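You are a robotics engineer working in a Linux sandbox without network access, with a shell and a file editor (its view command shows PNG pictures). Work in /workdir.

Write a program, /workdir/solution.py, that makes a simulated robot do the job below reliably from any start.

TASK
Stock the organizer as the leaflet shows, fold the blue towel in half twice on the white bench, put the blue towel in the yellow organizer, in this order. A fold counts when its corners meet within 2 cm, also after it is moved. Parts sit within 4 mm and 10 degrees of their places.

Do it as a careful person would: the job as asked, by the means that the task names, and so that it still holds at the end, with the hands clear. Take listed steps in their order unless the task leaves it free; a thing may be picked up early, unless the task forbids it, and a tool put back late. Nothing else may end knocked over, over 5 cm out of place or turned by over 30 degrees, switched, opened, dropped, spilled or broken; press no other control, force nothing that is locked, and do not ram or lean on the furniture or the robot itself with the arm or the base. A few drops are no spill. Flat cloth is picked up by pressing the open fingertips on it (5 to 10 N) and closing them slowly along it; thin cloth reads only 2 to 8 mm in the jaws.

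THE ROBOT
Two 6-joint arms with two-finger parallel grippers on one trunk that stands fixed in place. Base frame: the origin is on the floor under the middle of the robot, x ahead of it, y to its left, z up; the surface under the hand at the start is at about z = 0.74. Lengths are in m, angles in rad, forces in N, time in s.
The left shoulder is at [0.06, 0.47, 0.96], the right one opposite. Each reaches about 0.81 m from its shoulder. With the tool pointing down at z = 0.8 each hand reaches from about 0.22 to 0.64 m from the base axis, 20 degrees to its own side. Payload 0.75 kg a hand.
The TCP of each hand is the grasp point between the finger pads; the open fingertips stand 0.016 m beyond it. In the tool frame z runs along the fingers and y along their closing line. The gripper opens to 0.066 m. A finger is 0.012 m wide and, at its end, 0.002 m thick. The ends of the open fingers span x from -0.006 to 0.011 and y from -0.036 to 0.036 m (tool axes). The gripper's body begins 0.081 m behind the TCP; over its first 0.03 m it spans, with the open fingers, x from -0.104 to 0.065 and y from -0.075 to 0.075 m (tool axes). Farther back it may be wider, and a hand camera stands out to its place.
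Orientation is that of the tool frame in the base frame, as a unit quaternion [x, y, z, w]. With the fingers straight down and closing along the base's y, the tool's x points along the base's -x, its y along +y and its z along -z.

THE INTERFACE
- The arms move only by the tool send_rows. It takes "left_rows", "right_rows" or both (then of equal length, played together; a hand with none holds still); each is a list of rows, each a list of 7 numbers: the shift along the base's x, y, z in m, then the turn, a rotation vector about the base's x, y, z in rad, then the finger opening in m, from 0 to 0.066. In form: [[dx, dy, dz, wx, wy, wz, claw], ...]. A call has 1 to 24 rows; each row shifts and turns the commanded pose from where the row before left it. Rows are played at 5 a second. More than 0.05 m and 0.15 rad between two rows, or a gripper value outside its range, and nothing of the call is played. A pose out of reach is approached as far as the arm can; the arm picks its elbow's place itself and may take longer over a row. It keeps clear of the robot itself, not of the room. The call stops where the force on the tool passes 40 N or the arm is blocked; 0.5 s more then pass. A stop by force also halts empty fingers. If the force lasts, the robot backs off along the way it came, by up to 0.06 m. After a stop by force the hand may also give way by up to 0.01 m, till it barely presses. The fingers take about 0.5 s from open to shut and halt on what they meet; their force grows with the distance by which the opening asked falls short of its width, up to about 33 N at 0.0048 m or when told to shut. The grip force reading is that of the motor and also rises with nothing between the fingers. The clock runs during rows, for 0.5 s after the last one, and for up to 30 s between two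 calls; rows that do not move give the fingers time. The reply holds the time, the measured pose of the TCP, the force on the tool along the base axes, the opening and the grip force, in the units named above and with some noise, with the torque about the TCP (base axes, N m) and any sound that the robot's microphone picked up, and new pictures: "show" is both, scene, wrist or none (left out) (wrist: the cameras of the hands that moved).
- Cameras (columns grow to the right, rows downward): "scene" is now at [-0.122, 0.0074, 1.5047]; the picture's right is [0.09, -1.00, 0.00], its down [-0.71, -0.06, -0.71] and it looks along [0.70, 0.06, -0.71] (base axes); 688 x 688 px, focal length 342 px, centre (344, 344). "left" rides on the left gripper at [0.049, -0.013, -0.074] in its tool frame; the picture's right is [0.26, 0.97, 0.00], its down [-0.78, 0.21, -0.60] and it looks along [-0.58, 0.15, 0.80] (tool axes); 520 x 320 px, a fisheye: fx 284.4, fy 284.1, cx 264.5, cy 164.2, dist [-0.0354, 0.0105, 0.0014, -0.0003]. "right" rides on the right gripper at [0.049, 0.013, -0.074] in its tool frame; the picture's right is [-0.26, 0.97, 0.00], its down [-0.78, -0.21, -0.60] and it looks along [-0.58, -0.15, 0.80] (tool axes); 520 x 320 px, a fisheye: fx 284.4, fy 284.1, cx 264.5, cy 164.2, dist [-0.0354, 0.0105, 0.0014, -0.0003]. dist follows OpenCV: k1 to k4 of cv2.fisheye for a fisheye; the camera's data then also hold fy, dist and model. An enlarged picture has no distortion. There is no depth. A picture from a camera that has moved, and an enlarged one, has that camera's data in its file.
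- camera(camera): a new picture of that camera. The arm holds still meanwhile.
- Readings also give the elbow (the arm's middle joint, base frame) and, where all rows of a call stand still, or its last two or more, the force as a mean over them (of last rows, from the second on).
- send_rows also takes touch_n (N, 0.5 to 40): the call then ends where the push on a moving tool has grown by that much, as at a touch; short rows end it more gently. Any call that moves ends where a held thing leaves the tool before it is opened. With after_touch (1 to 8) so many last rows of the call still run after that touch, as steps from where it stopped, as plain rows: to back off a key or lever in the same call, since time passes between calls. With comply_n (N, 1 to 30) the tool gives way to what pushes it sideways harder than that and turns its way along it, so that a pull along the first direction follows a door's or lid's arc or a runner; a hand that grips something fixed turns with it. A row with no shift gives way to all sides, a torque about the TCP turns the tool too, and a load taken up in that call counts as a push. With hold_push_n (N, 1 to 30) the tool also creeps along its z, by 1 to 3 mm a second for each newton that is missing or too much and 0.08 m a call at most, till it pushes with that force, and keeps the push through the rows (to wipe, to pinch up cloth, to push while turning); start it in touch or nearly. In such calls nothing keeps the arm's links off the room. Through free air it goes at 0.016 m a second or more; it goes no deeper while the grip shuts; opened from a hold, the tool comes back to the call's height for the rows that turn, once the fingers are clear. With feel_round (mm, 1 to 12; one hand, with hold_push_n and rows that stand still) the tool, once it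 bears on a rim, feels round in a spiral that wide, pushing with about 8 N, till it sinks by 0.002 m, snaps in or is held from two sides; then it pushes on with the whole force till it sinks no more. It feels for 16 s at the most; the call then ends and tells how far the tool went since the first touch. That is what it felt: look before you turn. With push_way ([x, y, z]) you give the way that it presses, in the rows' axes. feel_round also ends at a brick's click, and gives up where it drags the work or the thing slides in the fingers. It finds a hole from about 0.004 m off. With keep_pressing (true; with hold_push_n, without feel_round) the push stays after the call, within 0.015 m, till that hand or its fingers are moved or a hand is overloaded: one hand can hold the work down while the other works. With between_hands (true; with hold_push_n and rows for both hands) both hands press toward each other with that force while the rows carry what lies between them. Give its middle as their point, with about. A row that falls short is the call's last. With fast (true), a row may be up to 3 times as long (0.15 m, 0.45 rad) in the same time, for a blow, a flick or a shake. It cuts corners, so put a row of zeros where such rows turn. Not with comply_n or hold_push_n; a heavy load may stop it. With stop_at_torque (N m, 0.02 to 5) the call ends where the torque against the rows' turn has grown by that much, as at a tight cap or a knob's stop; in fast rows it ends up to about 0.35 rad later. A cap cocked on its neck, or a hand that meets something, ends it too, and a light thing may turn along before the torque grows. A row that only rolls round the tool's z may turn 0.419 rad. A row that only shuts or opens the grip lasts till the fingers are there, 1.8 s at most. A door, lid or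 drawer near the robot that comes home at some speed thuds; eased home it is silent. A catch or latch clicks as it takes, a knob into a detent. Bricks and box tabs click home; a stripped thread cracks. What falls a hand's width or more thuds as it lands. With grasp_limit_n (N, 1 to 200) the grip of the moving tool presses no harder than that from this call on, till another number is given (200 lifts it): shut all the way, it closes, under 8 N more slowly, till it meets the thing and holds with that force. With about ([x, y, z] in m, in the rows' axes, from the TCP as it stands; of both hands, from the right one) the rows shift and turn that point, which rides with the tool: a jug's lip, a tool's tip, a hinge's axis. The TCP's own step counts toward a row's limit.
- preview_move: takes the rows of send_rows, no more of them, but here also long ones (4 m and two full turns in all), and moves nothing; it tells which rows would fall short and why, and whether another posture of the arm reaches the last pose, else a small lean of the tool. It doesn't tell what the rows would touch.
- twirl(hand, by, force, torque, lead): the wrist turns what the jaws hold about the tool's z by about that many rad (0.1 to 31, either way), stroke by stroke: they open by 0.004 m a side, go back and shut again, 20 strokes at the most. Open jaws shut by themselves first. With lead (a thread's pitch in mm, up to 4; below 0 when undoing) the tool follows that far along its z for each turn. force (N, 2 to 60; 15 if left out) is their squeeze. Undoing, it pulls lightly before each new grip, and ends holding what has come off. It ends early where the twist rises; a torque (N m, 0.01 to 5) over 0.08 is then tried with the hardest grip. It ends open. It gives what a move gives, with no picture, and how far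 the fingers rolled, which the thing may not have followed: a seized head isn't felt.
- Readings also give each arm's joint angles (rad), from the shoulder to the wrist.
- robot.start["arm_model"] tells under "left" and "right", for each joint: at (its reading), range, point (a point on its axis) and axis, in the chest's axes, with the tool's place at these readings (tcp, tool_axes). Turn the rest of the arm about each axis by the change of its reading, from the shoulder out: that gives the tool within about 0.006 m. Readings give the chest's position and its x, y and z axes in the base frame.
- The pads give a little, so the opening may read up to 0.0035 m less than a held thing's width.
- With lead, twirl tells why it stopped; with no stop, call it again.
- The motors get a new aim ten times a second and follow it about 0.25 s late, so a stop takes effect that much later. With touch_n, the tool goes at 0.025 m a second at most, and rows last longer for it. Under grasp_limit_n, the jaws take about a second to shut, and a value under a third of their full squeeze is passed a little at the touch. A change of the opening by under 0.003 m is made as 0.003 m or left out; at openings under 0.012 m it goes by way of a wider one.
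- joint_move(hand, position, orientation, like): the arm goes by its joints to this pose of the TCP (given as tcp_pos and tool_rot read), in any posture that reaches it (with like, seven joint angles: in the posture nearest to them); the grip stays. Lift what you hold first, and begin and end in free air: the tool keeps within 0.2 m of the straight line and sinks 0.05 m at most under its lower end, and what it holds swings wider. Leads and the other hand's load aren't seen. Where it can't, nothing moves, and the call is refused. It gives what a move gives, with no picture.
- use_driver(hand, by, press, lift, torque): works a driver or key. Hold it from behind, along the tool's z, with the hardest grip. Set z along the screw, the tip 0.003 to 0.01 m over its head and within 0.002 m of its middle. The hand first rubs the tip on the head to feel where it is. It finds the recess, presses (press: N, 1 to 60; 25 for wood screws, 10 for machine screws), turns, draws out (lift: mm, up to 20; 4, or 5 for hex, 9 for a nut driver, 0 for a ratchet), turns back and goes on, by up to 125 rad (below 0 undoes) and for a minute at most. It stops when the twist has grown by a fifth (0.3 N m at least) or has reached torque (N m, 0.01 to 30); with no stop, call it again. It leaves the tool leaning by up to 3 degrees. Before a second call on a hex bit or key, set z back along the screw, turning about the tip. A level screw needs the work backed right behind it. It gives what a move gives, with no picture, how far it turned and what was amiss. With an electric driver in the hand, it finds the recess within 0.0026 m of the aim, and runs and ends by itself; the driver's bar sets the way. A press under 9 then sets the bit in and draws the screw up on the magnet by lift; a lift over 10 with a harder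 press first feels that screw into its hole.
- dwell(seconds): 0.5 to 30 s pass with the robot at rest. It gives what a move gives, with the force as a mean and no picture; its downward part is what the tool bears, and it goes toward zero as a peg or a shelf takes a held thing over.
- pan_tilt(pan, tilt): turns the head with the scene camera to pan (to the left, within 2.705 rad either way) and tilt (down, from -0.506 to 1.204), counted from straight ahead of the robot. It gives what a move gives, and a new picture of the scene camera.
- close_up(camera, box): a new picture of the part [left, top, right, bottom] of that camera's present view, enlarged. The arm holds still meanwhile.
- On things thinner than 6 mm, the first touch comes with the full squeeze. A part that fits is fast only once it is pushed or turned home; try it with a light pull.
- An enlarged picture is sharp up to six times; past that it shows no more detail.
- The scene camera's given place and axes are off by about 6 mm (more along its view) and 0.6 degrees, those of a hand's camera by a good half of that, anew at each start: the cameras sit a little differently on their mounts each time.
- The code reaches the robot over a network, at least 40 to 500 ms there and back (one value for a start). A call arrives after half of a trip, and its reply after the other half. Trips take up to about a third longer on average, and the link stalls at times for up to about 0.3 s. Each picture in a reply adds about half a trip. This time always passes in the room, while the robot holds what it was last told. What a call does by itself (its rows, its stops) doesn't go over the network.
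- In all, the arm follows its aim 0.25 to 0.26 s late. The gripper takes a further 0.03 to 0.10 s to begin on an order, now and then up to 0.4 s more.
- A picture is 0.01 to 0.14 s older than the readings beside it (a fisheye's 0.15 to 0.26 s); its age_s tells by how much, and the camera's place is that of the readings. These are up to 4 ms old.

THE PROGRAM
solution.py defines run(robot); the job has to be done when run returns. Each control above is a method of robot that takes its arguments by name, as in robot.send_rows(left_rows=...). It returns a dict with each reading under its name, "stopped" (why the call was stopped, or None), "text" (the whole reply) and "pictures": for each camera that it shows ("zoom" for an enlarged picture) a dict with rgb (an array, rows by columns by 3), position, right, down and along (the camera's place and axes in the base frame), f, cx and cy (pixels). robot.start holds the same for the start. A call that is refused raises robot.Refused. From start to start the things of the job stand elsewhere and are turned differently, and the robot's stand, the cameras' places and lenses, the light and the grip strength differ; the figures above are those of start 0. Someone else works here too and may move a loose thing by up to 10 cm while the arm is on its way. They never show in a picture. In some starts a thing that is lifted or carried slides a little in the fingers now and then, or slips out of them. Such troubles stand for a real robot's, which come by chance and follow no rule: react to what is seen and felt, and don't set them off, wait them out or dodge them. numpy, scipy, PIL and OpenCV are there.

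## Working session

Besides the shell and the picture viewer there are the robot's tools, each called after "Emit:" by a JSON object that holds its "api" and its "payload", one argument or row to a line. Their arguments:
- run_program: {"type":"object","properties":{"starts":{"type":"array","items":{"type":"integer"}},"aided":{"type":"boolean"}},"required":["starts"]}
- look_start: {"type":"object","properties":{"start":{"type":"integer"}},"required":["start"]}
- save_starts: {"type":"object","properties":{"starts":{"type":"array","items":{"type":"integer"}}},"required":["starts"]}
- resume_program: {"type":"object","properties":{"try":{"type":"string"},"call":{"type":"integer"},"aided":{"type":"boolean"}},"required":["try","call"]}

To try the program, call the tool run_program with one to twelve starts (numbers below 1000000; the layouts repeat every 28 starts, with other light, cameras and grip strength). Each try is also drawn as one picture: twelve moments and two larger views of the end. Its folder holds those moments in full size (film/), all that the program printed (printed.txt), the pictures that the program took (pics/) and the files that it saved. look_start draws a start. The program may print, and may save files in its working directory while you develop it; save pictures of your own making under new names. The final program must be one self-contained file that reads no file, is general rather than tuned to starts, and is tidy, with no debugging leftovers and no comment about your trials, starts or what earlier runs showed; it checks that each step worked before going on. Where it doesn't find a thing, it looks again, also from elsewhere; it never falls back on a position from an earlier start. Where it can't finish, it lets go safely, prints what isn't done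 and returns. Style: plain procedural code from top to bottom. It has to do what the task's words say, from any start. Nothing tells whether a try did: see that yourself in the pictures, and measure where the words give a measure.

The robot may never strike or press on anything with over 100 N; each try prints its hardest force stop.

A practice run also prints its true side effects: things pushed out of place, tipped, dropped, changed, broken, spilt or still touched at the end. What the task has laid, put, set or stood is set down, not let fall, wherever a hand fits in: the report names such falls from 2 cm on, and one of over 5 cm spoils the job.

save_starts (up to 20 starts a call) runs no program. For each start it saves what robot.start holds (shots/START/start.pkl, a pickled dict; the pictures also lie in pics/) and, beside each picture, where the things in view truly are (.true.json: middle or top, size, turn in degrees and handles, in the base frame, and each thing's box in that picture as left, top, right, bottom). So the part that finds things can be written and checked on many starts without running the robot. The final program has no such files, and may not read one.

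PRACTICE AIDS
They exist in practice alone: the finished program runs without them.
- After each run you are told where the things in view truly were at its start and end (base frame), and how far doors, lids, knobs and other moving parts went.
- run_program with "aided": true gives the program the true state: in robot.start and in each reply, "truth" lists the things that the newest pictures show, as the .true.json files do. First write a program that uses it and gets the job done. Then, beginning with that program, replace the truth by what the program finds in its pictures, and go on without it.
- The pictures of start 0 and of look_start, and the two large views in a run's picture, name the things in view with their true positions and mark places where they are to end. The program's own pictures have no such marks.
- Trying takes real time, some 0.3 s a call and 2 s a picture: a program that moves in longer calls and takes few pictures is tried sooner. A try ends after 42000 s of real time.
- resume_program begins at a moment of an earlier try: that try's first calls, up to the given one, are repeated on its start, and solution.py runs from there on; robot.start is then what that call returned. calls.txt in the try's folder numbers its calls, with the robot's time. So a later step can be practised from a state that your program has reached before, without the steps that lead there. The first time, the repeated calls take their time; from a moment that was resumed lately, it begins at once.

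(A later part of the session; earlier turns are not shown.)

```bash
cd /workdir; cat dev/p2_see.py
```

```text
# ---------------------------------------------------------------- the things on the bench

FLOOR, BLOCK, WALL = 0.744, 0.764, 0.77      # heights of the organizer
HALF_ORGANIZER = np.array([0.165, 0.128])    # its x runs from the labels to the tray
THREAD = 0.0129                              # the length of a nipple's threaded ends
KINDS = {'brass': {'radius': 0.0106, 'bore': 0.0077, 'row': -0.130, 'hole': 0.01165},
         'black': {'radius': 0.0132, 'bore': 0.0103, 'row': -0.077, 'hole': 0.0143}}

# As the leaflet has it: brass in the front row, then black in the back row, each from 1.5 in at the left to 4 in.
NIPPLES = [dict(KINDS[kind], kind=kind, name=f'{1.5 + size / 2:g} in {kind} nipple', length=0.0254 * (1.5 + size / 2),
                place=np.array([KINDS[kind]['row'], 0.1 - 0.04 * size]), state='lost', middle=None, axis=UP, failed=[])
           for kind in KINDS for size in range(6)]
ORGANIZER, LEAFLET, TOP, WHITE = {}, {}, {}, {}


def on_organizer(local, z, pose=None):
    """Points given in the organizer's axes, for one pose (x, y, yaw) of it or many."""
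    x, y, yaw = np.moveaxis(np.asarray(ORGANIZER['pose'] if pose is None else pose), -1, 0).reshape(
        (3,) + np.shape(pose)[:-1] + (1,) * (np.ndim(local) - 1))
    a, b = np.moveaxis(np.asarray(local), -1, 0)
    return np.stack(np.broadcast_arrays(x + a * np.cos(yaw) - b * np.sin(yaw), y + a * np.sin(yaw) + b * np.cos(yaw), z), -1)


def in_organizer(points):
    return (points[..., :2] - ORGANIZER['pose'][:2]) @ rot_z(ORGANIZER['pose'][2])[:2, :2]


def organizer_gap(points):
    outside = np.abs(in_organizer(points)) - HALF_ORGANIZER
    return norm(np.maximum(outside, 0)) + np.minimum(outside.max(-1), 0)


def ground(points):
    """The height of what a thing would rest on at these points."""
    return np.where(organizer_gap(points) > 0, BENCH, np.where(in_organizer(points)[..., 0] < -0.055, BLOCK, FLOOR))


def seat_of(nipple):
    return on_organizer(nipple['place'], FLOOR + nipple['length'] / 2)


# ---------------------------------------------------------------- reading pictures

def ramp(values, zero, one):
    return np.clip((values - zero) / (one - zero), 0, 1)


def white_of(cameras):
    colours = np.vstack([camera['rgb'][::4, ::4].reshape(-1, 3) for camera in cameras]) + 1.0
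    colours = colours[np.ptp(colours, axis=1) < 0.3 * colours.max(1)]
    return np.median(colours[colours.mean(1) > 0.5 * np.percentile(colours.mean(1), 90)], 0).astype(np.float32)


def read_view(camera, source, hidden=None):
    """Adds the picture's colours relative to the bench's, and how pale, yellow, dark and grey each pixel is."""
    colour = cv2.GaussianBlur(camera['rgb'].astype(np.float32), (0, 0), 0.8) / WHITE[source]
    light = colour.mean(2)
    warmth = (colour[..., 0] - colour[..., 2]) / (colour[..., 0] + colour[..., 2] + 0.1)
    yellow = ramp(warmth, 0.14, 0.3)
    dark = ramp(light, 0.38 - 0.03 * yellow, 0.28 - 0.06 * yellow)
    pale = ramp(light, 0.55, 0.68) * (1 - yellow) * ramp(warmth, -0.15, -0.08)
    classes = np.dstack([pale, yellow * (1 - dark), dark, np.maximum(1 - pale - dark - yellow * (1 - dark), 0)])
    seen = np.ones_like(light) if hidden is None else 1 - hidden.astype(np.float32)
    return dict(camera, colour=np.dstack([colour, seen]), classes=classes * seen[..., None])


# Cross sections of a finger: z, its least and most x, and its least and most y counted from the pad.
FINGER = np.array([(0.016, -0.004, 0.008, 0.0, 0.003), (-0.034, -0.024, 0.022, 0.006, 0.02), (-0.081, -0.026, 0.026, 0.008, 0.028)])


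def finger_points(opening, side):
    return np.array([(x, side * (opening / 2 + y), z) for z in np.linspace(0.016, -0.081, 17)
                     for x0, x1, y0, y1 in [[np.interp(-z, -FINGER[:, 0], FINGER[:, k]) for k in range(1, 5)]]
                     for x in np.linspace(x0, x1, 4) for y in (y0, y1)])


def read_hand_view(camera, hand, pose, opening):
    hidden = np.zeros(camera['rgb'].shape[:2], np.uint8)
    for side in (-1, 1):
        points = finger_points(opening, side)
        pixels = project(camera, pose[0] + points[points[:, 2] > -0.05] @ pose[1].T)
        cv2.fillConvexPoly(hidden, cv2.convexHull(pixels.round().astype(np.int32)), 1)
    return read_view(camera, hand, cv2.dilate(hidden, np.ones((5, 5))))


def hand_look(robot, hand):
    return read_hand_view(hand_view(robot, hand), hand, tcp(hand), ARM[hand]['width'])


def scene_look(robot, middle, half):
    return read_view(scene_zoom(robot, at(middle, BENCH + 0.02), half), 'scene')


def climb(score, start, steps, rounds=4):
    """Goes uphill on a function that scores many parameter rows at once, with ever shorter steps."""
    moves = np.array(np.meshgrid(*[[0, -1, 1]] * len(start))).reshape(len(start), -1).T
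    best, steps = np.array(start, float), np.array(steps, float)
    for _ in range(rounds):
        for _ in range(8):
            scores = score(best + moves * steps)
            best = best + moves[np.argmax(scores)] * steps
            if np.argmax(scores) == 0:
                break
        steps = steps / 2
    return best, scores.max()


def edge_strength(view, points, outward):
    """The change in colour across contours, and whether both of their sides are in sight."""
    inside, outside = (sample(view, points + way * outward, view['colour']) for way in (-1, 1))
    return (outside - inside)[..., :3], np.minimum(inside[..., 3], outside[..., 3]) > 0.99


# ---------------------------------------------------------------- finding the bench, the organizer and the leaflet

def find_bench(views):
    """Finds the near, left and right edges of the bench's top, each as a point and the way inward from it."""
    grid = level_grid((0.55, 0.1), 0.9, 0.004)[115:-170]
    pale = np.max([sample(view, grid, view['classes'])[..., 0] for view in views], axis=0) > 0.5
    _, labels, stats, _ = cv2.connectedComponentsWithStats(cv2.morphologyEx(pale.astype(np.uint8), cv2.MORPH_OPEN, np.ones((5, 5))))
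    points = grid[np.isin(labels, 1 + np.flatnonzero(stats[1:, 4] > 2000)), :2]
    yaw = min(np.radians(np.arange(-10, 10.1, 0.25)),
              key=lambda yaw: np.mean(points @ heading(yaw)) - np.percentile(points @ heading(yaw), 0.3))
    TOP['inward'] = np.array([heading(yaw), heading(yaw + np.pi / 2), heading(yaw - np.pi / 2)])
    TOP['edges'] = np.percentile(points @ TOP['inward'].T, 0.1, axis=0)


def bench_margin(points):
    return (points[..., :2] @ TOP['inward'].T - TOP['edges']).min(-1)


def organizer_pattern(local):
    holes = np.min([norm(local - nipple['place']) - nipple['hole'] for nipple in NIPPLES], axis=0)
    outside = (np.abs(local) - HALF_ORGANIZER).max(-1)
    return np.select([holes < 0, outside < 0, outside < 0.024], [-3.0, 1.0, -1.5], 0.0).astype(np.float32)


def organizer_likeness(view, points):
    classes, colour = sample(view, points, view['classes']), sample(view, points, view['colour'])
    return classes[..., 1] * (2 * ramp(colour[..., 0], 0.75, 0.95) - 1) - classes[..., 0]


def fit_holes(view, pose, step):
    """Lays the holes' rims on their edges in a picture. Returns the organizer's pose and the rims' contrast."""
    ways = heading(np.linspace(0, 2 * np.pi, 24, endpoint=False)).T
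    rims = np.vstack([nipple['place'] + nipple['hole'] * ways for nipple in NIPPLES])
    outward = on_organizer(0.0008 * np.tile(ways, (len(NIPPLES), 1)), 0, (0, 0, pose[2]))

    def poses(rows):
        yaw = pose[2] + rows[:, 2]
        return np.column_stack([pose[:2] + rows[:, :2] + 0.1 * (heading(yaw).T - heading(pose[2])), yaw])

    def score(rows):
        change, seen = edge_strength(view, on_organizer(rims, BLOCK, poses(rows)), outward)
        return (np.clip(change[..., 0], -0.2, 0.7) * seen).sum(1) / max(seen[0].sum(), 40)

    best, contrast = climb(score, np.zeros(3), [step, step, 8 * step], 5)
    return poses(best[None])[0], contrast


def fit_block(view, pose, place):
    """Measures the holes' rims from close by. Returns where the mouth of the hole at this place is, or None."""
    ways = heading(np.linspace(0, 2 * np.pi, 32, endpoint=False)).T
    mouth = on_organizer(place, BLOCK, pose)
    rims = on_organizer(np.vstack([nipple['place'] + nipple['hole'] * ways for nipple in NIPPLES]), BLOCK, pose) - mouth
    outward = on_organizer(np.tile(ways, (len(NIPPLES), 1)), 0, (0, 0, pose[2]))
    usual, across = np.array([0.003, 0.003, 0.003, 0.008, 0.008, 0.02]), np.arange(-0.003, 0.00301, 0.0001)

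    def placed(x):
        return mouth + x[:3] + rims @ rot(x[3:]).T

    x = np.zeros(6)
    for _ in range(3):
        colour = sample(view, placed(x)[:, None] + across[:, None] * outward[:, None], view['colour'])
        rise = colour[:, 8:, 0] - colour[:, :-8, 0]
        clear = (colour[..., 3].min(1) > 0.99) & (rise.max(1) > 0.05)
        if clear.sum() < 40:
            return None
        weights = np.maximum(rise - 0.6 * rise.max(1, keepdims=True), 1e-9)
        edges = placed(x) + (weights @ across[4:-4] / weights.sum(1))[:, None] * outward
        normals = unit(np.cross(np.cross(UP, outward), edges - view['pos']))
        fit = least_squares(lambda x: np.r_[((placed(x) - edges) * normals).sum(1)[clear] / 0.0002, x / usual], x,
                            loss='soft_l1', x_scale=usual)
        x = fit.x
    return mouth + x[:3] if np.median(np.abs(fit.fun)) < 1.5 else None


def find_organizer(view):
    grid = level_grid((0.5, 0.0), 0.46, 0.004, BLOCK)
    likeness, best = organizer_likeness(view, grid), (0, None)
    patch = level_grid((0.002, 0.002), 0.236, 0.004)[..., :2]
    for yaw in np.radians(np.arange(-180, 180, 3)):
        pattern = organizer_pattern(patch @ rot_z(yaw)[:2, :2])
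        _, score, _, (column, row) = cv2.minMaxLoc(cv2.matchTemplate(likeness, pattern, cv2.TM_CCORR))
        if score / np.abs(pattern).sum() > best[0]:
            best = score / np.abs(pattern).sum(), np.r_[grid[row, column, :2] - patch[0, 0], yaw]
    if best[0] < 0.3:
        return None
    pose, contrast = max((fit_holes(view, best[1] + [x, y, 0], 0.0015) for x in (-0.003, 0.003) for y in (-0.003, 0.003)),
                         key=lambda fit: fit[1])
    return pose if contrast > 0.15 else best[1]


def find_leaflet(views):
    """Finds the shadow under the leaflet's lower edge."""
    best = (0,)
    for yaw in np.radians(np.arange(-24, 24.1, 0.5)):
        grid = (level_grid((0, 0), 0.45, 0.002)[110:-110] - BENCH * UP) @ rot_z(yaw).T + [0.72, -0.08, BENCH]
        light = np.max([sample(view, grid, view['colour'])[..., 2] for view in views], axis=0)
        step = np.clip(light[2:] - light[:-2], -0.15, 0.15) * (light[2:] > 0.6) * (light[:-2] > 0.3)
        along = cv2.blur(step, (210, 1), borderType=cv2.BORDER_CONSTANT)
        _, score, _, (column, row) = cv2.minMaxLoc(along - 0.25 * np.maximum(grid[1:-1, :, 0] - 0.7, 0))
        best = max(best, (score, *grid[row, column, :2], yaw))
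    if best[0] > 0.05:
        LEAFLET['pose'] = np.array(best[1:])
    return best[0] > 0.05


# ---------------------------------------------------------------- finding nipples

def without(view, nipples):
    """The view with these nipples blanked out."""
    seen = np.ones(view['rgb'].shape[:2], np.uint8)
    for nipple in nipples:
        if nipple['state'] != 'lost':
            ends = [ring(way * nipple['length'] / 2, nipple['radius'] + 0.0012, range(0, 360, 20)) for way in (-1, 0, 1)]
            frame = nipple_axes(view['pos'], nipple['middle'], nipple['axis'])[0]
            pixels = np.clip(project(view, nipple['middle'] + np.vstack(ends) @ frame), -2000, 3000)
            cv2.fillConvexPoly(seen, cv2.convexHull(pixels.round().astype(np.int32)), 0)
    return dict(view, colour=view['colour'] * seen[..., None], classes=view['classes'] * seen[..., None])


def nipple_axes(eye, middles, axes):
    """Each nipple's axis toward the end that faces the eye, the way across it to the eye, and the way to its side."""
    toward = unit(eye - middles)
    facing = (toward * axes).sum(-1, keepdims=True)
    axes = axes * np.where(facing < 0, -1, 1)
    front = unit(toward - np.abs(facing) * axes)
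    return np.stack([axes, front, np.cross(axes, front)], -2), np.abs(facing)


def ring(along, radius, degrees):
    return [(along, radius * np.cos(angle), radius * np.sin(angle)) for angle in np.radians(degrees)]


def nipple_pattern(nipple):
    """Points on and round a nipple, how each counts when pale, yellow, dark or grey, and if it is on the end face."""
    half, radius, brass = nipple['length'] / 2, nipple['radius'], nipple['kind'] == 'brass'
    body = (-1, 1, -0.6, -0.6) if brass else (-1, -1, 1, -0.2)
    thread = body if brass else (-0.4, -1, -0.4, 1)
    round_it = (0.7, -0.5, 0, 0.5) if brass else (0.7, 0, -0.5, 0.2)
    parts = [(ring(half, 0.7 * nipple['bore'], range(0, 360, 45)) + ring(half, 0, [0, 0]), (-1, -0.6, 1, -0.6), 1),
             (ring(half, (radius + nipple['bore']) / 2, range(0, 360, 45)), (0, 1, -0.5, 0) if brass else (-1, -1, 1, 0.3), 1),
             (ring(half, radius + 0.002, range(90, 271, 30)), round_it, 1),
             (ring(-half - 0.001, radius + 0.002, range(-60, 61, 20)), round_it, 0)]
    for along in (0.003 - half, 0.011 - half, half - 0.011, half - 0.004):
        parts.append((ring(along, radius, (-45, 0, 45)), thread, 0))
    for along in np.linspace(0.017 - half, half - 0.017, 4):
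        parts.append((ring(along, radius, (-50, 0, 50)), body, 0))
    for along in np.linspace(0.003 - half, half - 0.003, 6):
        parts.append((ring(along, radius + 0.002, (-90, 90)), round_it, 0))
    return [np.array([part[k] if k else point for part in parts for point in part[0]]) for k in range(3)]


def nipple_scores(views, nipple, middles, axes):
    """How well the nipple fits the pictures in each of these poses, from -1 to about 0.8."""
    local, worth, on_end = nipple_pattern(nipple)
    parts, total, weight = np.column_stack([worth[:, 0] <= 0, worth[:, 0] > 0]).astype(float), 0, 0
    for view in views:
        frames, facing = nipple_axes(view['pos'], middles, axes)
        classes = sample(view, middles[:, None] + local @ frames, view['classes'])
        shown = np.where(on_end, ramp(facing, 0.1, 0.5), ramp(facing, 1, 0.85))
        total = total + (shown * (classes * worth).sum(2)) @ parts
        weight = weight + (shown * classes.sum(2)) @ parts
    return total / np.maximum(weight, [25, 12]) @ [0.7, 0.3]


def resting(nipple, rows):
    """The middles and axes for rows of x, y (standing) or x, y, heading (lying)."""
    lying = rows.shape[1] == 3
    middles = np.column_stack([rows[:, :2], ground(rows) + (nipple['radius'] if lying else nipple['length'] / 2)])
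    return middles, np.column_stack([heading(rows[:, 2]).T, 0 * rows[:, 2]]) if lying else UP + 0 * middles


def row_of(nipple):
    return nipple['middle'][:2] if nipple['axis'][2] > 0.7 else np.r_[nipple['middle'][:2], bearing(nipple['axis'])]


def rest_at(nipple, row):
    middles, axes = resting(nipple, row[None])
    nipple.update(state='loose', middle=middles[0], axis=axes[0])


def fit_resting(views, nipple, row, step=0.002):
    return climb(lambda rows: nipple_scores(views, nipple, *resting(nipple, rows)), row, [step, step, 0.08][:len(row)], 3)


def best_place(views, nipple, lying):
    """Where on the bench or in the tray the nipple fits the pictures best: a row for resting, and its score."""
    grid = level_grid((0.55, -0.15), 0.54, 0.004)[45:-45]
    grid[..., 2] = ground(grid)
    body = np.array((-1, 1, -0.3, -0.3) if nipple['kind'] == 'brass' else (-1, -1, 0.7, 0.7), np.float32)
    bore = np.array((-1, -0.3, 1, -0.3), np.float32)
    probes = [(nipple['radius'], body)] if lying else [(nipple['length'], bore), (0.6 * nipple['length'], body), (0.01, body)]
    votes = sum(sample(view, grid + height * UP, view['classes']) @ worth for view in views for height, worth in probes)
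    votes = cv2.GaussianBlur(votes, (0, 0), 1) - cv2.blur(votes, (11, 11))
    peaks = (votes == cv2.dilate(votes, np.ones((3, 3)))) & (bench_margin(grid) > 0)
    rows = grid[peaks][np.argsort(-votes[peaks])[:40], :2]
    rows = (rows[:, None] + level_grid((0, 0), 0.004, 0.004)[..., :2].reshape(-1, 2) + 0.002).reshape(-1, 2)
    if lying:
        rows = np.array([(*row, angle) for row in rows for angle in np.arange(0, np.pi, 0.2)])
    best = np.argsort(-nipple_scores(views, nipple, *resting(nipple, rows)))[:3]
    return max((fit_resting(views, nipple, row) for row in rows[best]), key=lambda fit: fit[1])


def find_nipples(views, postures):
    """Looks for the lost nipples, taking the best fit first and blanking it out for the others."""
    views, fits = [without(view, NIPPLES) for view in views], {}
    while True:
        lost = [nipple for nipple in NIPPLES if nipple['state'] == 'lost']
        for nipple in lost:
            row, score = fits.get(nipple['name'], (None, 1))
            if row is None or nipple_scores(views, nipple, *resting(nipple, row[None]))[0] < max(score - 0.05, 0.55):
                fits[nipple['name']] = max((best_place(views, nipple, posture == 'lying') for posture in postures),
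                                           key=lambda fit: fit[1])
        nipple = max(lost, key=lambda nipple: fits[nipple['name']][1], default=None)
        if nipple is None or fits[nipple['name']][1] < 0.33:
            return
        rest_at(nipple, fits[nipple['name']][0])
        views = [without(view, [nipple]) for view in views]


def nipple_edges(view, nipple, middles, axes):
    """How sharply a nipple's rims, the ends of its threads and its sides show in a picture, for each of these poses."""
    half, radius, front = nipple['length'] / 2, nipple['radius'], range(-60, 61, 10)
    arcs = np.array(ring(half, radius - 0.0004, range(0, 360, 15)) + ring(half, nipple['bore'], range(0, 360, 15))
                    + ring(half - THREAD, radius, front) + ring(THREAD - half, radius, front) + ring(-half, radius - 0.0004, front))
    sides = np.vstack([ring(along, radius, (-80, 80)) for along in np.linspace(0.002 - half, half - 0.004, 14)])
    frames = nipple_axes(view['pos'], middles, axes)[0]
    points = middles[:, None] + np.vstack([arcs, sides]) @ frames
    tangents = np.vstack([np.cross([1, 0, 0], arcs), 0 * sides + [1, 0, 0]]) @ frames
    change, seen = edge_strength(view, points, 0.0005 * unit(np.cross(tangents, points - view['pos'])))
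    return (np.sqrt(np.minimum(norm(change), 0.6)) * seen).sum(1) / np.maximum(seen.sum(1), 30)


def fit_closely(view, nipple):
    """Fits a resting nipple in a hand's picture. Returns its row and a score, which is over 1 if it is really there."""
    def score(rows):
        poses = resting(nipple, rows)
        return nipple_scores([view], nipple, *poses) + 2 * nipple_edges(view, nipple, *poses)

    row = fit_resting([view], nipple, row_of(nipple))[0]
    return climb(score, row, [0.001, 0.001, 0.03][:len(row)], 4)
```

```bash
cd /workdir; cat dev/p3_stock.py
```

```text
# ---------------------------------------------------------------- keeping the gripper clear of things

# The gripper's rail, cameras and motor as boxes in the tool's axes: middle and half size.
BODY = [((0, 0, -0.096), (0.03, 0.075, 0.015)), ((0.056, 0, -0.082), (0.011, 0.025, 0.011)),
        ((-0.07, 0, -0.12), (0.034, 0.025, 0.025)), ((0, 0, -0.16), (0.04, 0.035, 0.05))]
MAP = level_grid((0.55, 0.05), 0.8, 0.002)[200:-200]
MARGINS = {0.002: np.inf, 0.005: 3.0, 0.009: 1.0, 0.015: 0.3}    # what it costs to come closer to a thing


def gripper_points(opening):
    parts = [finger_points(opening, side) for side in (-1, 1)]
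    for middle, half in BODY:
        box = np.stack(np.meshgrid(*[np.linspace(-1, 1, int(size / 0.009) + 2) for size in half]), -1).reshape(-1, 3)
        parts.append(middle + box[(np.abs(box[:, 0]) == 1) | (box[:, 2] == 1)] * half)
    return np.vstack(parts)


def height_map(but=None):
    """How high things stand on the bench."""
    gap, local = organizer_gap(MAP), in_organizer(MAP)
    heights = np.where((-0.005 < gap) & (gap < 0) & (local[..., 0] > -0.058), WALL, ground(MAP))
    behind, aside = np.moveaxis((MAP[..., :2] - LEAFLET['pose'][:2]) @ rot_z(LEAFLET['pose'][2])[:2, :2], -1, 0)
    heights = np.maximum(heights, BENCH + np.clip(3 * behind + 0.015, 0, 0.29) * (np.abs(aside) < 0.218))
    heights = np.maximum(heights, BENCH + 0.06 * TOP['towel'])
    for nipple in NIPPLES:
        if nipple is not but and nipple['state'] in ('loose', 'seated'):
            end = nipple['length'] / 2 * nipple['axis']
            offset = MAP[..., :2] - nipple['middle'][:2]
            along = np.clip(offset @ end[:2] / max(end[:2] @ end[:2], 1e-9), -1, 1)
            top = nipple['middle'][2] + abs(end[2]) + nipple['radius'] * norm(nipple['axis'][:2])
            heights = np.maximum(heights, top * (norm(offset - along[..., None] * end[:2]) < nipple['radius'] + 0.001))
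    return heights.astype(np.float32)


def widened(heights, margin):
    return cv2.dilate(heights, cv2.getStructuringElement(cv2.MORPH_ELLIPSE, (2 * round(margin / 0.002) + 1,) * 2))


def height_at(heights, points):
    cells = np.clip(np.rint((points[..., :2] - MAP[0, 0, :2]) / 0.002).astype(int), 0, np.subtract(heights.shape, 1))
    return heights[cells[..., 0], cells[..., 1]]


def sunk(heights, points, positions, axes):
    """How deep the tool's points lie under a height map, for each pose."""
    placed = positions[..., None, :] + points @ np.swapaxes(axes, -1, -2)
    return (height_at(heights, placed) - placed[..., 2]).max(-1)


def travel(robot, hand, goal, heights, load=(), grip=None):
    """Goes up, over what stands in the way, and down to a pose, with a load given as points in the tool's axes.
    Tells whether nothing stopped it."""
    start = tcp(hand)
    points = np.vstack([gripper_points(ARM[hand]['width']), gripper_points(grip or 0), np.reshape(load, (-1, 3))])
    positions, axes = map(np.array, zip(start, *line(hand, start, goal, 0.04)))
    need = positions[:, 2] + sunk(widened(heights, 0.022), points, positions, axes) + 0.018
    need = np.max([need, np.r_[need[1:], goal[0][2]], np.r_[start[0][2], need[:-1]]], axis=0)
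    k = 0
    while k < len(need) - 1:
        ahead = k + 1 + np.argmax((need[k + 1:] - need[k]) / np.arange(1, len(need) - k))
        need[k:ahead + 1] = np.linspace(need[k], need[ahead], ahead - k + 1)
        k = ahead
    positions[:, 2] = need
    way = list(zip(positions, axes))
    path = (line(hand, start, way[0], 0.025) + way[:1]) * bool(need[0] > start[0][2] + 0.004) + way[1:]
    if need[-1] > goal[0][2] + 0.004:
        path += way[-1:] + line(hand, way[-1], goal, 0.025)
    return not follow(robot, {hand: path + path[-1:]}, grip)['stopped']


def park(robot, hand):
    for _ in range(3):
        if norm(tcp(hand)[0] - parked(hand)[0]) > 0.05:
            travel(robot, hand, parked(hand), height_map())


def point_of(hand, point):
    """Where a point given in the tool's axes is."""
    position, axes = tcp(hand)
    return position + axes @ point


def lift(robot, hand, height, step=0.006):
    position, axes = tcp(hand)
    move(robot, hand, position + height * UP, axes, step)


def aim(robot, hand, point, target, within):
    """Brings a point of the tool over a target with the waist and the wrist, which have the least friction."""
    def place(q):
        position, axes = forward(hand, q)
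        return (position + axes @ point)[:2]

    for _ in range(4):
        q = inverse(hand, *tcp(hand))
        miss = target[:2] - place(q)
        if norm(miss) < within:
            break
        turns = np.eye(6)[[0, 4]]
        slopes = np.column_stack([place(q + 0.001 * turn) - place(q) for turn in turns]) / 0.001
        step = np.linalg.solve(slopes.T @ slopes + 0.0005 * np.eye(2), slopes.T @ miss)
        follow(robot, {hand: [forward(hand, q + np.clip(step, -0.04, 0.04) @ turns)]})


# ---------------------------------------------------------------- planning how to move a nipple

PADS = np.array([0.0015, 0, 0.008])    # the point of the tool that is put on a nipple's axis
GRIPS = [(tilt, depth) for tilt in (0, 0.15, 0.3, 0.42, 0.55, 0.68, 0.8, 0.95, -0.15, -0.3, -0.55, -0.8, -0.95)
         for depth in (0.009, 0.018, 0.032)]
UPRIGHT = rot_z(np.radians(np.arange(0, 360, 15)))


def opening_for(nipple):
    return 2 * nipple['radius'] + 0.013


def frames_of(nipple):
    """The turns that take an upright nipple to this one's pose and leave the fingers' closing line level."""
    if nipple['axis'][2] > 0.7:
        return UPRIGHT
    return np.array([rot_z(bearing(nipple['axis']) + end) @ rot_y(way * np.pi / 2) for end in (0, np.pi) for way in (-1, 1)])


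def grasps(hand, nipple, middle, frames, layers):
    """For each grip, the cost and the pose of the best way to hold the nipple at this place."""
    tilts, depths = np.array(GRIPS).T
    axes = frames @ (rot_y(-tilts) @ DOWN)[:, None]
    positions = middle + frames[..., 2] * (nipple['length'] / 2 - depths)[:, None, None] - axes @ PADS
    positions[..., 2] += 0.003 * (frames is not UPRIGHT)
    fine = reaches(hand, positions, axes) & reaches(hand, positions + 0.12 * UP, axes, REACH + 0.012)
    fine &= (depths < nipple['length'] / 2)[:, None]
    q = np.abs(inverse(hand, positions, axes))
    costs = np.where(fine, 0.3 * q[..., 3] + 0.1 * q[..., 5], np.inf)
    costs += (2 * tilts ** 2 + 0.3 * (tilts < 0) + np.select([depths < 0.01, depths > 0.02], [0.5, 0.2]))[:, None]
    costs += 2 * np.bincount(nipple['failed'], minlength=len(GRIPS))[:, None]
    points = gripper_points(opening_for(nipple))
    for margin, cost in MARGINS.items():
        left = np.isfinite(costs)
        costs[left] += np.where(sunk(layers[margin], points, positions[left], axes[left]) > -margin / 2, cost, 0)
    best = np.arange(len(GRIPS)), costs.argmin(1)
    return costs[best], list(zip(positions[best], axes[best]))


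def carry_plan(hand, picks, puts, middle):
    grip = np.argmin(picks[0] + puts[0])
    return {'cost': (picks[0] + puts[0])[grip], 'hand': hand, 'grip': grip, 'pick': picks[1][grip], 'put': puts[1][grip],
            'middle': middle}


def plan_move(nipple, aside=False):
    """The best way to the nipple's hole: straight there, or first to a free spot where it can be gripped anew."""
    heights = height_map(nipple)
    layers = {margin: widened(heights, margin) for margin in MARGINS}
    picks = {hand: grasps(hand, nipple, nipple['middle'], frames_of(nipple), layers) for hand in ARM}
    seats = {hand: grasps(hand, nipple, seat_of(nipple) + 0.004 * UP, UPRIGHT, layers) for hand in ARM}
    best = min((carry_plan(hand, picks[hand], seats[hand], None) for hand in ARM), key=lambda plan: plan['cost'])
    if aside or nipple['axis'][2] < 0.7:
        best['cost'] = np.inf
    if best['cost'] > 4 and min(pick[0].min() for pick in picks.values()) < np.inf:
        spots = MAP[40:240:16, 120:540:16].reshape(-1, 3).copy()
        spots[:, 2] = ground(spots)
        free = height_at(widened(heights, 0.04), spots) < np.minimum(spots[:, 2], FLOOR) + 0.001
        free &= (bench_margin(spots) > 0.035) & (norm(spots[:, :2] - nipple['middle'][:2]) > 0.08 * aside)
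        for middle in spots[free] + nipple['length'] / 2 * UP:
            there = {hand: grasps(hand, nipple, middle, UPRIGHT, layers) for hand in ARM}
            plan = min((carry_plan(hand, picks[hand], there[hand], middle) for hand in ARM), key=lambda plan: plan['cost'])
            plan['cost'] += 2 + min(99, *((there[hand][0] + seats[hand][0]).min() for hand in ARM))
            plan['cost'] += 0.5 * norm(middle - nipple['middle'])
            best = min(best, plan, key=lambda plan: plan['cost'])
    return best


def next_move():
    """The nipple to move next and its plan: brass before black, and short before long unless that is hard."""
    todo = in_state('loose')
    row, options = [nipple for nipple in todo if nipple['kind'] == todo[0]['kind']], []
    for nipple in row:
        options.append((nipple, plan_move(nipple)))
        if options[-1][1]['cost'] < 8:
            break
    best = min(options, key=lambda option: option[1]['cost'])
    if best[1]['cost'] < 50:
        return best
    for nipple in sorted(todo, key=lambda other: norm(other['middle'][:2] - row[0]['middle'][:2]))[1:]:
        plan = plan_move(nipple, aside=True)
        if plan['cost'] < np.inf:
            return nipple, plan
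    raise GiveUp(f"there is no way to grip the {row[0]['name']}")


# ---------------------------------------------------------------- keeping track of the things

def place_organizer(pose):
    ORGANIZER['pose'] = pose
    for nipple in NIPPLES:
        if nipple['state'] == 'seated':
            nipple['middle'] = seat_of(nipple)


def in_state(state):
    return [nipple for nipple in NIPPLES if nipple['state'] == state]


def look_over_bench(robot):
    """Parks the arms and finds the organizer, the leaflet and the towel with the scene camera. Returns its views."""
    for hand in ARM:
        park(robot, hand)
    for middle, half in (((0.55, 0.03), 0.31), ((0.5, 0.0), 0.45), ((0.5, -0.1), 0.26)):
        views = [scene_look(robot, middle, half), scene_look(robot, (0.66, -0.36), 0.26), scene_look(robot, (0.38, -0.42), 0.26)]
        pose = find_organizer(views[0])
        if pose is not None and find_leaflet(views[:2]):
            break
    else:
        raise GiveUp('the organizer or the leaflet is not to be seen')
    if not in_state('seated') or organizer_gap(on_organizer(HALF_ORGANIZER * [[1, 1], [-1, -1], [1, -1], [-1, 1]], 0, pose)).max() > 0.015:
        place_organizer(pose)
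    TOP['towel'] = is_blue(sample(views[0], MAP + 0.02 * UP)) & (bench_margin(MAP) > 0.03)
    return views


def bore_shows(view, nipple):
    """How much of a seated nipple's dark bore shows at the height of its top."""
    tops = level_grid(nipple['middle'], 0.0045, 0.001, FLOOR + nipple['length']).reshape(-1, 1, 3)
    bore, rim = (sample(view, tops + np.array(ring(0, radius, range(0, 360, 30)))[:, ::-1], view['classes'])[..., 2].mean(1)
                 for radius in (0.6 * nipple['bore'], nipple['radius'] - 0.001))
    return (bore - rim * (nipple['kind'] == 'brass')).max()


def check_nipples(views):
    """Counts the nipples as lost that don't show where they are thought to be."""
    for nipple in in_state('seated'):
        log('   check', nipple['name'], '%.2f' % bore_shows(views[0], nipple))
        if bore_shows(views[0], nipple) < 0.5:
            nipple['state'] = 'lost'
    for nipple in in_state('loose'):
        others = [other for other in NIPPLES if other is not nipple]
        score = fit_resting([without(view, others) for view in views], nipple, row_of(nipple))[1]
        log('   check', nipple['name'], '%.2f' % score)
        if score < 0.15:
            nipple['state'] = 'lost'


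def search_nipples(robot, hand_views):
    """Looks for the lost nipples with the scene camera, and from the hands if that doesn't find them all."""
    views = look_over_bench(robot)
    check_nipples(views)
    find_nipples(views + hand_views, ['standing', 'lying'])
    for hand, column in (('right', 1), ('left', 0)):
        if in_state('lost'):
            for poses in SURVEY[::2]:
                travel(robot, hand, (np.add(poses[column][:3], [-0.02, 0, 0.02]), tool(*poses[column][3:])), height_map(), grip=OPEN)
                views.append(hand_look(robot, hand))
            park(robot, hand)
            find_nipples(views + hand_views, ['standing', 'lying'])


def foot_of(nipple, held):
    """The lower end of a held nipple, whose middle and axis are given in the tool's axes."""
    return held[0] - nipple['length'] / 2 * held[1]


def held_outline(nipple, held):
    """A held nipple as points in the tool's axes."""
    frame = nipple_axes(np.array([0.05, 0, -0.074]), *held)[0]
    return held[0] + np.vstack([ring(way * nipple['length'] / 2, nipple['radius'], range(0, 360, 45)) for way in (-1, 0, 1)]) @ frame


def fit_held(view, pose, nipple, held):
    """How the nipple sits in the fingers now: it may have slid along or across itself, or swung between the pads."""
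    def sitting(rows):
        middles = held[0] - PADS + rows[:, :3] @ [np.cross([0, 1, 0], held[1]), [0, 1, 0], held[1]]
        return PADS + np.einsum('nij,nj->ni', rot_y(rows[:, 3]), middles), rot_y(rows[:, 3]) @ held[1]

    def score(rows):
        middles, axes = sitting(rows)
        middles, axes = pose[0] + middles @ pose[1].T, axes @ pose[1].T
        return (0.5 * nipple_scores([view], nipple, middles, axes) + 2 * nipple_edges(view, nipple, middles, axes)
                - 0.02 * np.log1p(np.abs(rows / steps)).sum(1))

    steps = np.array([0.001, 0.0005, 0.001, 0.01])
    rows = np.array(np.meshgrid(np.arange(-6, 7, 2), 0, np.arange(-12, 13, 2), np.arange(-60, 61, 4))).reshape(4, -1).T * steps
    starts = [np.zeros(4), *rows[np.argsort(-score(rows))[:4]]]
    row = max((climb(score, start, steps, 3) for start in starts), key=lambda fit: fit[1])[0]
    return tuple(part[0] for part in sitting(row[None]))


def upright_at(nipple, held, axes, foot):
    """The tool's pose, near these axes, that has the held nipple upright with its foot there."""
    axis = axes @ held[1]
    axes = rot(unit(np.cross(axis, UP)) * np.arccos(min(axis[2], 1))) @ axes
    return foot - axes @ foot_of(nipple, held), axes


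def look_at_held(robot, hand, nipple, held):
    """Returns the hand's view without the nipples, and how the held one sits in the fingers."""
    view, (position, axes) = hand_look(robot, hand), tcp(hand)
    held = fit_held(view, (position, axes), nipple, held)
    nipple.update(middle=position + axes @ held[0], axis=axes @ held[1])
    keep('over', hand, view, nipple, held)
    return without(view, NIPPLES), held


# ---------------------------------------------------------------- stocking the organizer

# Where to aim from a hole's middle, away from the shoulder and to the side, as long as the nipple lands on the rim.
NUDGES = 0.001 * np.array([(0, 0), (-0.7, 0), (-0.5, 1.2), (-0.5, -1.2), (-2.5, 0), (1.5, 0), (-1, 2.2), (-1, -2.2)])


def holding(hand, nipple):
    return abs(ARM[hand]['width'] + 0.001 - 2 * nipple['radius']) < 0.003


def take(robot, nipple, plan, hand_views):
    """Looks at the nipple from close by and grips it. Returns its middle and axis in the tool's axes, or None."""
    hand, (position, axes), opening = plan['hand'], plan['pick'], opening_for(nipple)
    heights = height_map()
    clear = widened(heights, 0.012)
    back = next((back for back in np.arange(0.045, 0.2, 0.01)
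                 if sunk(clear, gripper_points(OPEN), position - back * axes[:, 2], axes) < -0.016), 0.2)
    travel(robot, hand, (position - back * axes[:, 2], axes), heights, grip=OPEN)
    hand_views.append(hand_look(robot, hand))
    row, score = fit_closely(without(hand_views[-1], [other for other in NIPPLES if other is not nipple]), nipple)
    log('  look %.2f' % score, mm(row - row_of(nipple), 1), 'back', mm(back)); keep('look', hand, hand_views[-1], nipple)
    if score < 0.95:
        nipple['state'] = 'lost'
        return None
    turn = rot_z((row - row_of(nipple))[2:].sum())
    offset, axes = turn @ (position - nipple['middle']), turn @ axes
    rest_at(nipple, row)
    position = nipple['middle'] + offset
    hand_views.clear()
    hold_still(robot, hand, [opening])
    if travel(robot, hand, (position + 0.022 * UP, axes), height_map(nipple)):
        aim(robot, hand, PADS, position + axes @ PADS, 0.0012)
        move(robot, hand, position, axes, 0.012)
        aim(robot, hand, PADS, position + axes @ PADS, 0.0012)
        hold_still(robot, hand, [0, 0])
    log('    shut w', ARM[hand]['width'], mm(tcp(hand)[0] - position, 1))
    if not holding(hand, nipple):
        let_go_of(robot, hand, nipple, 'lost')
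        return None
    plan['pick'] = position, axes = tcp(hand)
    nipple['state'] = 'held'
    return (nipple['middle'] - position) @ axes * [1, 0, 1], unit(nipple['axis'] @ axes * [1, 0, 1])


def let_go_of(robot, hand, nipple, state):
    hold_still(robot, hand, [opening_for(nipple)])
    lift(robot, hand, 0.04, 0.02)
    nipple['state'] = state


def stand(robot, hand, nipple, held, axes, spot):
    """Stands the held nipple on the bench or in the tray."""
    foot = at(spot, ground(spot))
    travel(robot, hand, upright_at(nipple, held, axes, foot + 0.02 * UP), height_map(), held_outline(nipple, held))
    if not holding(hand, nipple):
        return let_go_of(robot, hand, nipple, 'lost')
    held = look_at_held(robot, hand, nipple, held)[1]
    move(robot, hand, *upright_at(nipple, held, axes, foot + 0.007 * UP), 0.008)
    lift(robot, hand, foot[2] - 0.002 - point_of(hand, foot_of(nipple, held))[2], 0.004)
    rest_at(nipple, point_of(hand, foot_of(nipple, held))[:2])
    log('    stood', mm(point_of(hand, foot_of(nipple, held)) - foot, 1))
    let_go_of(robot, hand, nipple, 'loose')


def sinks_in(robot, hand, foot, rim):
    """Lowers the foot of a held nipple under the rim's height, but no further than makes a light push if it is held up."""
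    sent = point_of(hand, foot)[2]
    for level in rim - np.array([0.0035, 0.0065, 0.0095]):
        lift(robot, hand, min(level - sent, -0.001), 0.004)
        sent, height = level, point_of(hand, foot)[2]
        log('      sink', mm(height - rim, 1), ARM[hand]['force'])
        if height < rim - 0.005 or height > level + 0.0045:
            break
    return height < rim - 0.005


def seat(robot, hand, nipple, held, axes):
    """Lowers the held nipple into its hole. Returns how it sits in the fingers if it is still held."""
    mouth = on_organizer(nipple['place'], BLOCK)
    travel(robot, hand, upright_at(nipple, held, axes, mouth + 0.018 * UP), height_map(), held_outline(nipple, held))
    outward = rot_z(bearing(mouth - SHOULDER[hand]))[:, :2]
    for nudge in NUDGES:
        if not holding(hand, nipple):
            return let_go_of(robot, hand, nipple, 'lost')
        h0 = held
        view, held = look_at_held(robot, hand, nipple, held)
        pose, contrast = fit_holes(view, ORGANIZER['pose'], 0.0015)
        measured = fit_block(view, pose, nipple['place'])
        log('    over c %.2f' % contrast, None if measured is None else mm(measured - mouth, 1), 'dfoot', mm(foot_of(nipple, held) - foot_of(nipple, h0), 1))
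        if contrast < 0.08 and measured is None or norm(on_organizer(nipple['place'], BLOCK, pose) - mouth) > 0.015:
            break
        place_organizer(pose)
        mouth, foot = on_organizer(nipple['place'], BLOCK) if measured is None else measured, foot_of(nipple, held)
        move(robot, hand, *upright_at(nipple, held, axes, mouth + 0.006 * UP), 0.006)
        aim(robot, hand, foot, mouth + outward @ nudge, 0.0005)
        log('      aimed', mm((point_of(hand, foot) - mouth) @ np.column_stack([outward, UP]), 1))
        went = sinks_in(robot, hand, foot, mouth[2])
        log('      ', went, mm((point_of(hand, foot) - mouth) @ np.column_stack([outward, UP]), 1))
        if went:
            lift(robot, hand, mouth[2] - BLOCK + FLOOR + 0.003 - point_of(hand, foot)[2], 0.005)
            held = look_at_held(robot, hand, nipple, held)[1]
            log('      end', mm(point_of(hand, foot_of(nipple, held)) - mouth, 1), ARM[hand]['force'])
            if point_of(hand, foot_of(nipple, held))[2] < mouth[2] - 0.008:
                nipple.update(middle=seat_of(nipple), axis=UP)
                return let_go_of(robot, hand, nipple, 'seated')
        lift(robot, hand, mouth[2] + 0.018 - point_of(hand, foot_of(nipple, held))[2], 0.008)
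    return held


def stock_organizer(robot, hand_views):
    views = look_over_bench(robot)
    find_nipples(views + hand_views, ['standing'])
    log('FOUND', ORGANIZER, LEAFLET); log_truth()
    missing = 0
    for _ in range(45):
        if len(in_state('lost')) > missing:
            log('SEARCH'); search_nipples(robot, hand_views); log_truth()
            missing = len(in_state('lost'))
        if not in_state('loose'):
            check_nipples(look_over_bench(robot))
            if len(in_state('lost')) == missing:
                break
            continue
        nipple, plan = next_move()
        hand, origin = plan['hand'], nipple['middle']
        log('MOVE', nipple['name'], hand, 'cost %.1f' % plan['cost'], GRIPS[plan['grip']], 'hole' if plan['middle'] is None else plan['middle'])
        park(robot, 'left' if hand == 'right' else 'right')
        hand_views.clear()
        held = take(robot, nipple, plan, hand_views)
        if held is not None and plan['middle'] is not None:
            stand(robot, hand, nipple, held, plan['put'][1], plan['middle'])
        elif held is not None:
            held = seat(robot, hand, nipple, held, plan['put'][1])
            if held is not None:
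                log('BACK')
                nipple['failed'].append(plan['grip'])
                stand(robot, hand, nipple, held, plan['pick'][1], origin)
                look_over_bench(robot)
    left = [nipple['name'] for nipple in NIPPLES if nipple['state'] != 'seated']
    if left:
        raise GiveUp('not in the organizer: ' + ', '.join(left))
```

```bash
cd /workdir; cat dev/x_dev.py dev/e9.py dev/b.sh dev/mock.py dev/lib.py dev/kv.py
```

```text
import pickle, os, time, json
LOG=[]; TRUTH={}
_note=note
def note(reply):
    if reply.get('truth'):
        for t in reply['truth']:
            if 'nipple' not in t['name'] and 'centre' in t: TRUTH[t['name']]=t
        TRUTH['all']=reply['truth']
    if 'time' in reply: TRUTH['time']=reply['time']
    return _note(reply)
def log(*a):
    with open('log.txt','a') as f: print('%.0f'%TRUTH.get('time',0),*a,file=f)
np.set_printoptions(precision=4,suppress=True,linewidth=200)
def start_no(): return int(os.getcwd().split('start')[-1].split('_')[0])
def cached_calibrate(robot):
    note(robot.start); fn='/workdir/cache/cal%d.pkl'%start_no()
    if os.path.exists(fn):
        follow(robot, {hand: line(hand, tcp(hand), parked(hand), 0.045) for hand in ARM})
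        pic = note(robot.pan_tilt(pan=0.08, tilt=0.85))['pictures']['scene']
        A,S,V=pickle.load(open(fn,'rb')); SCENE.update(S); SCENE['picture']=pic
        for h in ARM: ARM[h]['error']=A[h]['error']; ARM[h]['fingers']=A[h]['fingers']
        return V
    t0=time.time(); V=calibrate(robot); log('cal',time.time()-t0,[len(V[h]) for h in V],SCENE['error'],[ARM[h]['error'] for h in ARM])
    pickle.dump((ARM,SCENE,V),open(fn,'wb')); pickle.dump(TRUTH,open(fn.replace('cal','truth'),'wb'))
    follow(robot, {hand: line(hand, tcp(hand), (tcp(hand)[0]+[0,0,0.1],tool(0)), 0.045) for hand in ARM})
    follow(robot, {hand: line(hand, tcp(hand), parked(hand), 0.045) for hand in ARM})
    return V
def corners(): return np.array(TRUTH['blue towel']['own_corners'])

_send=send
def send(robot,commands,grips,**o):
    r=_send(robot,commands,grips,**o)
    if r['stopped']: log('  STOP',r['stopped'][:90])
    return r
SHOT=[0]
def snap(cam,tag,arrows=(),mid=(0.54,0.48),half=0.34):
    g=level_grid(mid,half,0.001,0.743); im=sample(cam,g)[::-1,::-1,::-1].copy()
    px=lambda q:(int((mid[1]+half-q[1])*1e3),int((mid[0]+half-q[0])*1e3))
    for k,p in enumerate(corners()):
        u=px(on_level(cam['pos'],unit(p-cam['pos']),0.743))
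        cv2.circle(im,u,3,(0,0,255),1); cv2.putText(im,'%d:%d'%(k,round((p[2]-0.74)*1e3)),(u[0]+5,u[1]),0,0.7,(0,0,255),2)
    for a,b in arrows: cv2.arrowedLine(im,px(a),px(b),(0,160,0),2,tipLength=0.08)
    cv2.putText(im,'s%d.%d %s %.2f'%(start_no(),SHOT[0],tag,TRUTH['blue towel']['lies_open']),(5,36),0,1.2,(0,100,0),3)
    cv2.imwrite('top%02d.png'%SHOT[0],im); pickle.dump((cam,TRUTH['blue towel']),open('top%02d.pkl'%SHOT[0],'wb')); SHOT[0]+=1
    log('TOP',SHOT[0]-1,tag,TRUTH['blue towel']['lies_open'],corners().ravel())
def truth_box():
    o=TRUTH['yellow organizer']; a=np.radians(o['yaw']+90)
    return {'middle':np.array(o['centre'][:2]),'yaw':a}
KEPT=[0]
def keep(tag,hand,view,nipple,held=None):
    cam={k:v for k,v in view.items() if k not in('colour','classes')}
    pickle.dump(dict(tag=tag,hand=hand,cam=cam,pose=tcp(hand),width=ARM[hand]['width'],k=NIPPLES.index(nipple) if False else [n is nipple for n in NIPPLES].index(True),held=held,nipples=[dict(n) for n in NIPPLES],org=ORGANIZER['pose'],white=dict(WHITE),truth=TRUTH.get('all')),open('k%03d_%s.pkl'%(KEPT[0],tag),'wb')); KEPT[0]+=1
def log_truth():
    out=[]
    for n in NIPPLES:
        T=[t for t in TRUTH.get('all',[]) if t['name'].startswith(n['kind']) and abs(t['size'][2]-n['length'])<0.003]
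        out.append(n['state'][:2]+(':%d/%d'%(1e3*norm(np.array(T[0]['centre'])-n['middle']),T[0]['tilt']) if T and n['middle'] is not None else ''))
    log('TRUTH',*out)
def begin(robot):
    V = cached_calibrate(robot)
    WHITE.update(scene=white_of(SCENE['bench']), left=white_of(V['left']), right=white_of(V['right']))
    find_bench([read_view(c, 'scene') for c in SCENE['bench']])
    H = cv2.dilate(ARM['right']['fingers'].astype(np.uint8), np.ones((5, 5)))
    return [read_view(c, 'right', H) for c in V['right']]

_seat = seat; DROPPED = []
def seat(robot, hand, nipple, held, axes):
    k = [n is nipple for n in NIPPLES].index(True)
    if k in {3: (4, 10), 4: (1, 7), 9: (11,)}.get(start_no(), ()) and k not in DROPPED:
        DROPPED.append(k); p, A = tcp(hand); foot = point_of(hand, foot_of(nipple, held)); lift(robot, hand, 0.02)
        A2 = A @ rot_y(0.55 if A[2, 2] < -0.95 else 0.55); move(robot, hand, foot + 0.014 * UP - A2 @ foot_of(nipple, held), A2); log('DROP')
        hold_still(robot, hand, [OPEN] * 4); return let_go_of(robot, hand, nipple, 'lost')
    return _seat(robot, hand, nipple, held, axes)
def run(robot):
    views = begin(robot)
    try: stock_organizer(robot, views)
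    except GiveUp as e: log('GIVEUP', e)
    log_truth(); keep('final', 'right', scene_look(robot, (0.5, -0.1), 0.35), NIPPLES[0])
    pickle.dump((ARM, SCENE, NIPPLES, ORGANIZER, LEAFLET, TOP, WHITE), open('state.pkl', 'wb'))
#!/bin/bash
# b.sh expfile : build solution.py from the parts + dev helpers + experiment
cd /workdir; cat dev/p[0-8]_*.py dev/x_*.py dev/$1 > solution.py
# mock.py start : dry-runs solution.py with a kinematic robot and stored pictures (catches python errors / row limits)
import sys,os,pickle,json,runpy,copy,glob,numpy as np,cv2
from scipy.spatial.transform import Rotation as Rot
s=int(sys.argv[1]); S=pickle.load(open(f'/workdir/shots/{s}/start.pkl','rb'))
S['truth']=json.load(open(f'/workdir/shots/{s}/pics/000_scene.true.json'))['things']+[{'name':'yellow organizer','top':[0.5,0,0.744],'yaw':-90}]
class Refused(Exception): pass
class Robot:
    Refused=Refused
    def __init__(s):
        s.start=S; s.t=0; s.n=0; s.pics=0
        s.P={h:[np.array(S[h+'_tcp_pos']),Rot.from_quat(S[h+'_tool_rot']),0.066] for h in('left','right')}
    def reply(s,show=()):
        s.n+=1
        if s.n>3000: raise SystemExit('too many calls')
        r={k:v for k,v in S.items() if k!='pictures'}; r.update(time=s.t,stopped=None,text='',pictures={})
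        for h,(p,R,g) in s.P.items(): r.update({h+'_tcp_pos':list(p),h+'_tool_rot':list(R.as_quat()),h+'_grip_width':max(g,float(os.environ.get('W',0.002)))})
        for c in show:
            P=dict(S['pictures'][c]); s.pics+=1
            if c!='scene':
                M=s.P[c][1]*Rot.from_quat(S[c+'_tool_rot']).inv()
                P['position']=s.P[c][0]+M.apply(np.array(P['position'])-S[c+'_tcp_pos'])
                for k in('right','down','along'): P[k]=M.apply(np.array(P[k]))
            r['pictures'][c]=P
        return r
    def send_rows(s,left_rows=None,right_rows=None,show=None,fast=False,**kw):
        bad=set(kw)-{'touch_n','hold_push_n','feel_round','grasp_limit_n','comply_n','push_way','after_touch','about','keep_pressing'}; assert not bad,bad
        json.dumps([left_rows,right_rows,kw]); hs=[]
        for h,rows in(('left',left_rows),('right',right_rows)):
            if rows is None: continue
            assert 1<=len(rows)<=24; hs.append(h); k=3 if fast else 1
            for r in rows:
                assert np.linalg.norm(r[:3])<=0.05*k and np.linalg.norm(r[3:6])<=0.15*k and 0<=r[6]<=0.066,r
                s.P[h]=[s.P[h][0]+r[:3],Rot.from_rotvec(r[3:6])*s.P[h][1],r[6]]
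            n=len(rows)
        s.t+=0.2*n+0.8
        return s.reply({None:[],'none':[],'wrist':hs,'scene':['scene'],'both':hs+['scene']}[show])
    def pan_tilt(s,pan,tilt): return s.reply(['scene'])
    def camera(s,camera): return s.reply([camera])
    def dwell(s,seconds): s.t+=seconds; return s.reply()
    def close_up(s,camera,box):
        P=s.reply([camera])['pictures'][camera]; l,t,r,b=box; assert r>l>=0 and b>t>=0,box
        N=688 if camera=='scene' else 520; k=N/max(r-l,b-t)
        P['rgb']=cv2.resize(P['rgb'][t:b,l:r],None,fx=k,fy=k,interpolation=cv2.INTER_CUBIC); P.update(f=P['f']*k,cx=(P['cx']-l)*k,cy=(P['cy']-t)*k); P.pop('dist',None); P.pop('fy',None)
        return {'pictures':{'zoom':P},'stopped':None,'text':'','truth':S['truth']}
d=f'/tmp/mock/999_start{s}'; os.system(f'rm -rf {d}; mkdir -p {d}'); os.chdir(d)
R=Robot(); runpy.run_path('/workdir/solution.py')['run'](R); print('mock ok: calls',R.n,'sim s',round(R.t),'pics',R.pics)
import sys,pickle,glob,json
exec(open('/workdir/dev/p1_core.py').read()); exec(open('/workdir/dev/p2_see.py').read()); exec(open('/workdir/dev/p3_stock.py').read())
np.set_printoptions(precision=4,suppress=True,linewidth=200)
def load(s):
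    A,S,V=pickle.load(open(f'/workdir/cache/cal{s}.pkl','rb')); SCENE.update(S)
    for h in ARM: ARM[h].update(A[h])
    T=json.load(open(f'/workdir/shots/{s%28}/pics/000_scene.true.json'))['things']
    return V,T
def sheet(ims,cols,fn='/workdir/view/a.png'):
    h=max(i.shape[0] for i in ims); w=max(i.shape[1] for i in ims)
    ims=[cv2.copyMakeBorder(np.ascontiguousarray(i),0,h-i.shape[0],0,w-i.shape[1],0) for i in ims]; ims+=[ims[0]*0]*(-len(ims)%cols)
    cv2.imwrite(fn,np.vstack([np.hstack(ims[i:i+cols]) for i in range(0,len(ims),cols)])[...,::-1])
# kv.py RUN_start idx... : overlay the believed nipple and holes on kept views
exec(open('/workdir/dev/lib.py').read())
def kload(fn):
    K=pickle.load(open(fn,'rb')); WHITE.update(K['white']); ORGANIZER['pose']=K['org']
    for n,m in zip(NIPPLES,K['nipples']): n.update(m)
    K['view']=read_hand_view(K['cam'],K['hand'],K['pose'],K['width']) if K['cam']['rgb'].shape[0]<600 else read_view(K['cam'],'scene'); K['n']=NIPPLES[K['k']]; return K
def poly(im,cam,P,col,k,closed=True): cv2.polylines(im,[(((project(cam,P)+.5)*k-.5)*16).astype(np.int32)],closed,col,1,cv2.LINE_AA,4)
def draw_nipple(im,cam,n,mid,ax,col,k):
    F=nipple_axes(cam['pos'],mid,ax)[0]; h=n['length']/2; R=n['radius']
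    for r in (ring(h,R,range(0,360,10)),ring(h,n['bore'],range(0,360,10)),ring(-h,R,range(0,360,10))): poly(im,cam,mid+np.array(r)@F,col,k)
    for a in (-84,84): poly(im,cam,mid+np.array([ring(z,R,[a])[0] for z in np.linspace(-h,h,8)])@F,col,k,False)
def picture(K,k=1.5,held=None,org=None):
    cam=K['view']; im=cv2.resize((255*(cam['rgb']/255.)**0.7).astype(np.uint8),None,fx=k,fy=k,interpolation=cv2.INTER_CUBIC); n=K['n']; p,A=K['pose']; held=K['held'] if held is None else held
    for m in NIPPLES: poly(im,cam,on_organizer(m['place']+m['hole']*heading(np.linspace(0,6.283,40)).T,BLOCK,org),(0,0,255),k)
    if held is not None: draw_nipple(im,cam,n,p+A@held[0],A@held[1],(0,255,0),k)
    elif n['middle'] is not None: draw_nipple(im,cam,n,n['middle'],n['axis'],(255,0,0),k)
    return im
if __name__=='__main__' and sys.argv[0].endswith('kv.py'):
    ims=[]
    for i in sys.argv[2:]:
        fn=glob.glob(f'/workdir/runs/{sys.argv[1]}/k{int(i):03d}_*')[0]; im=picture(kload(fn)); cv2.putText(im,fn.split('/')[-1],(5,20),0,.7,(255,0,0),2); ims.append(im)
    sheet(ims,2)
```

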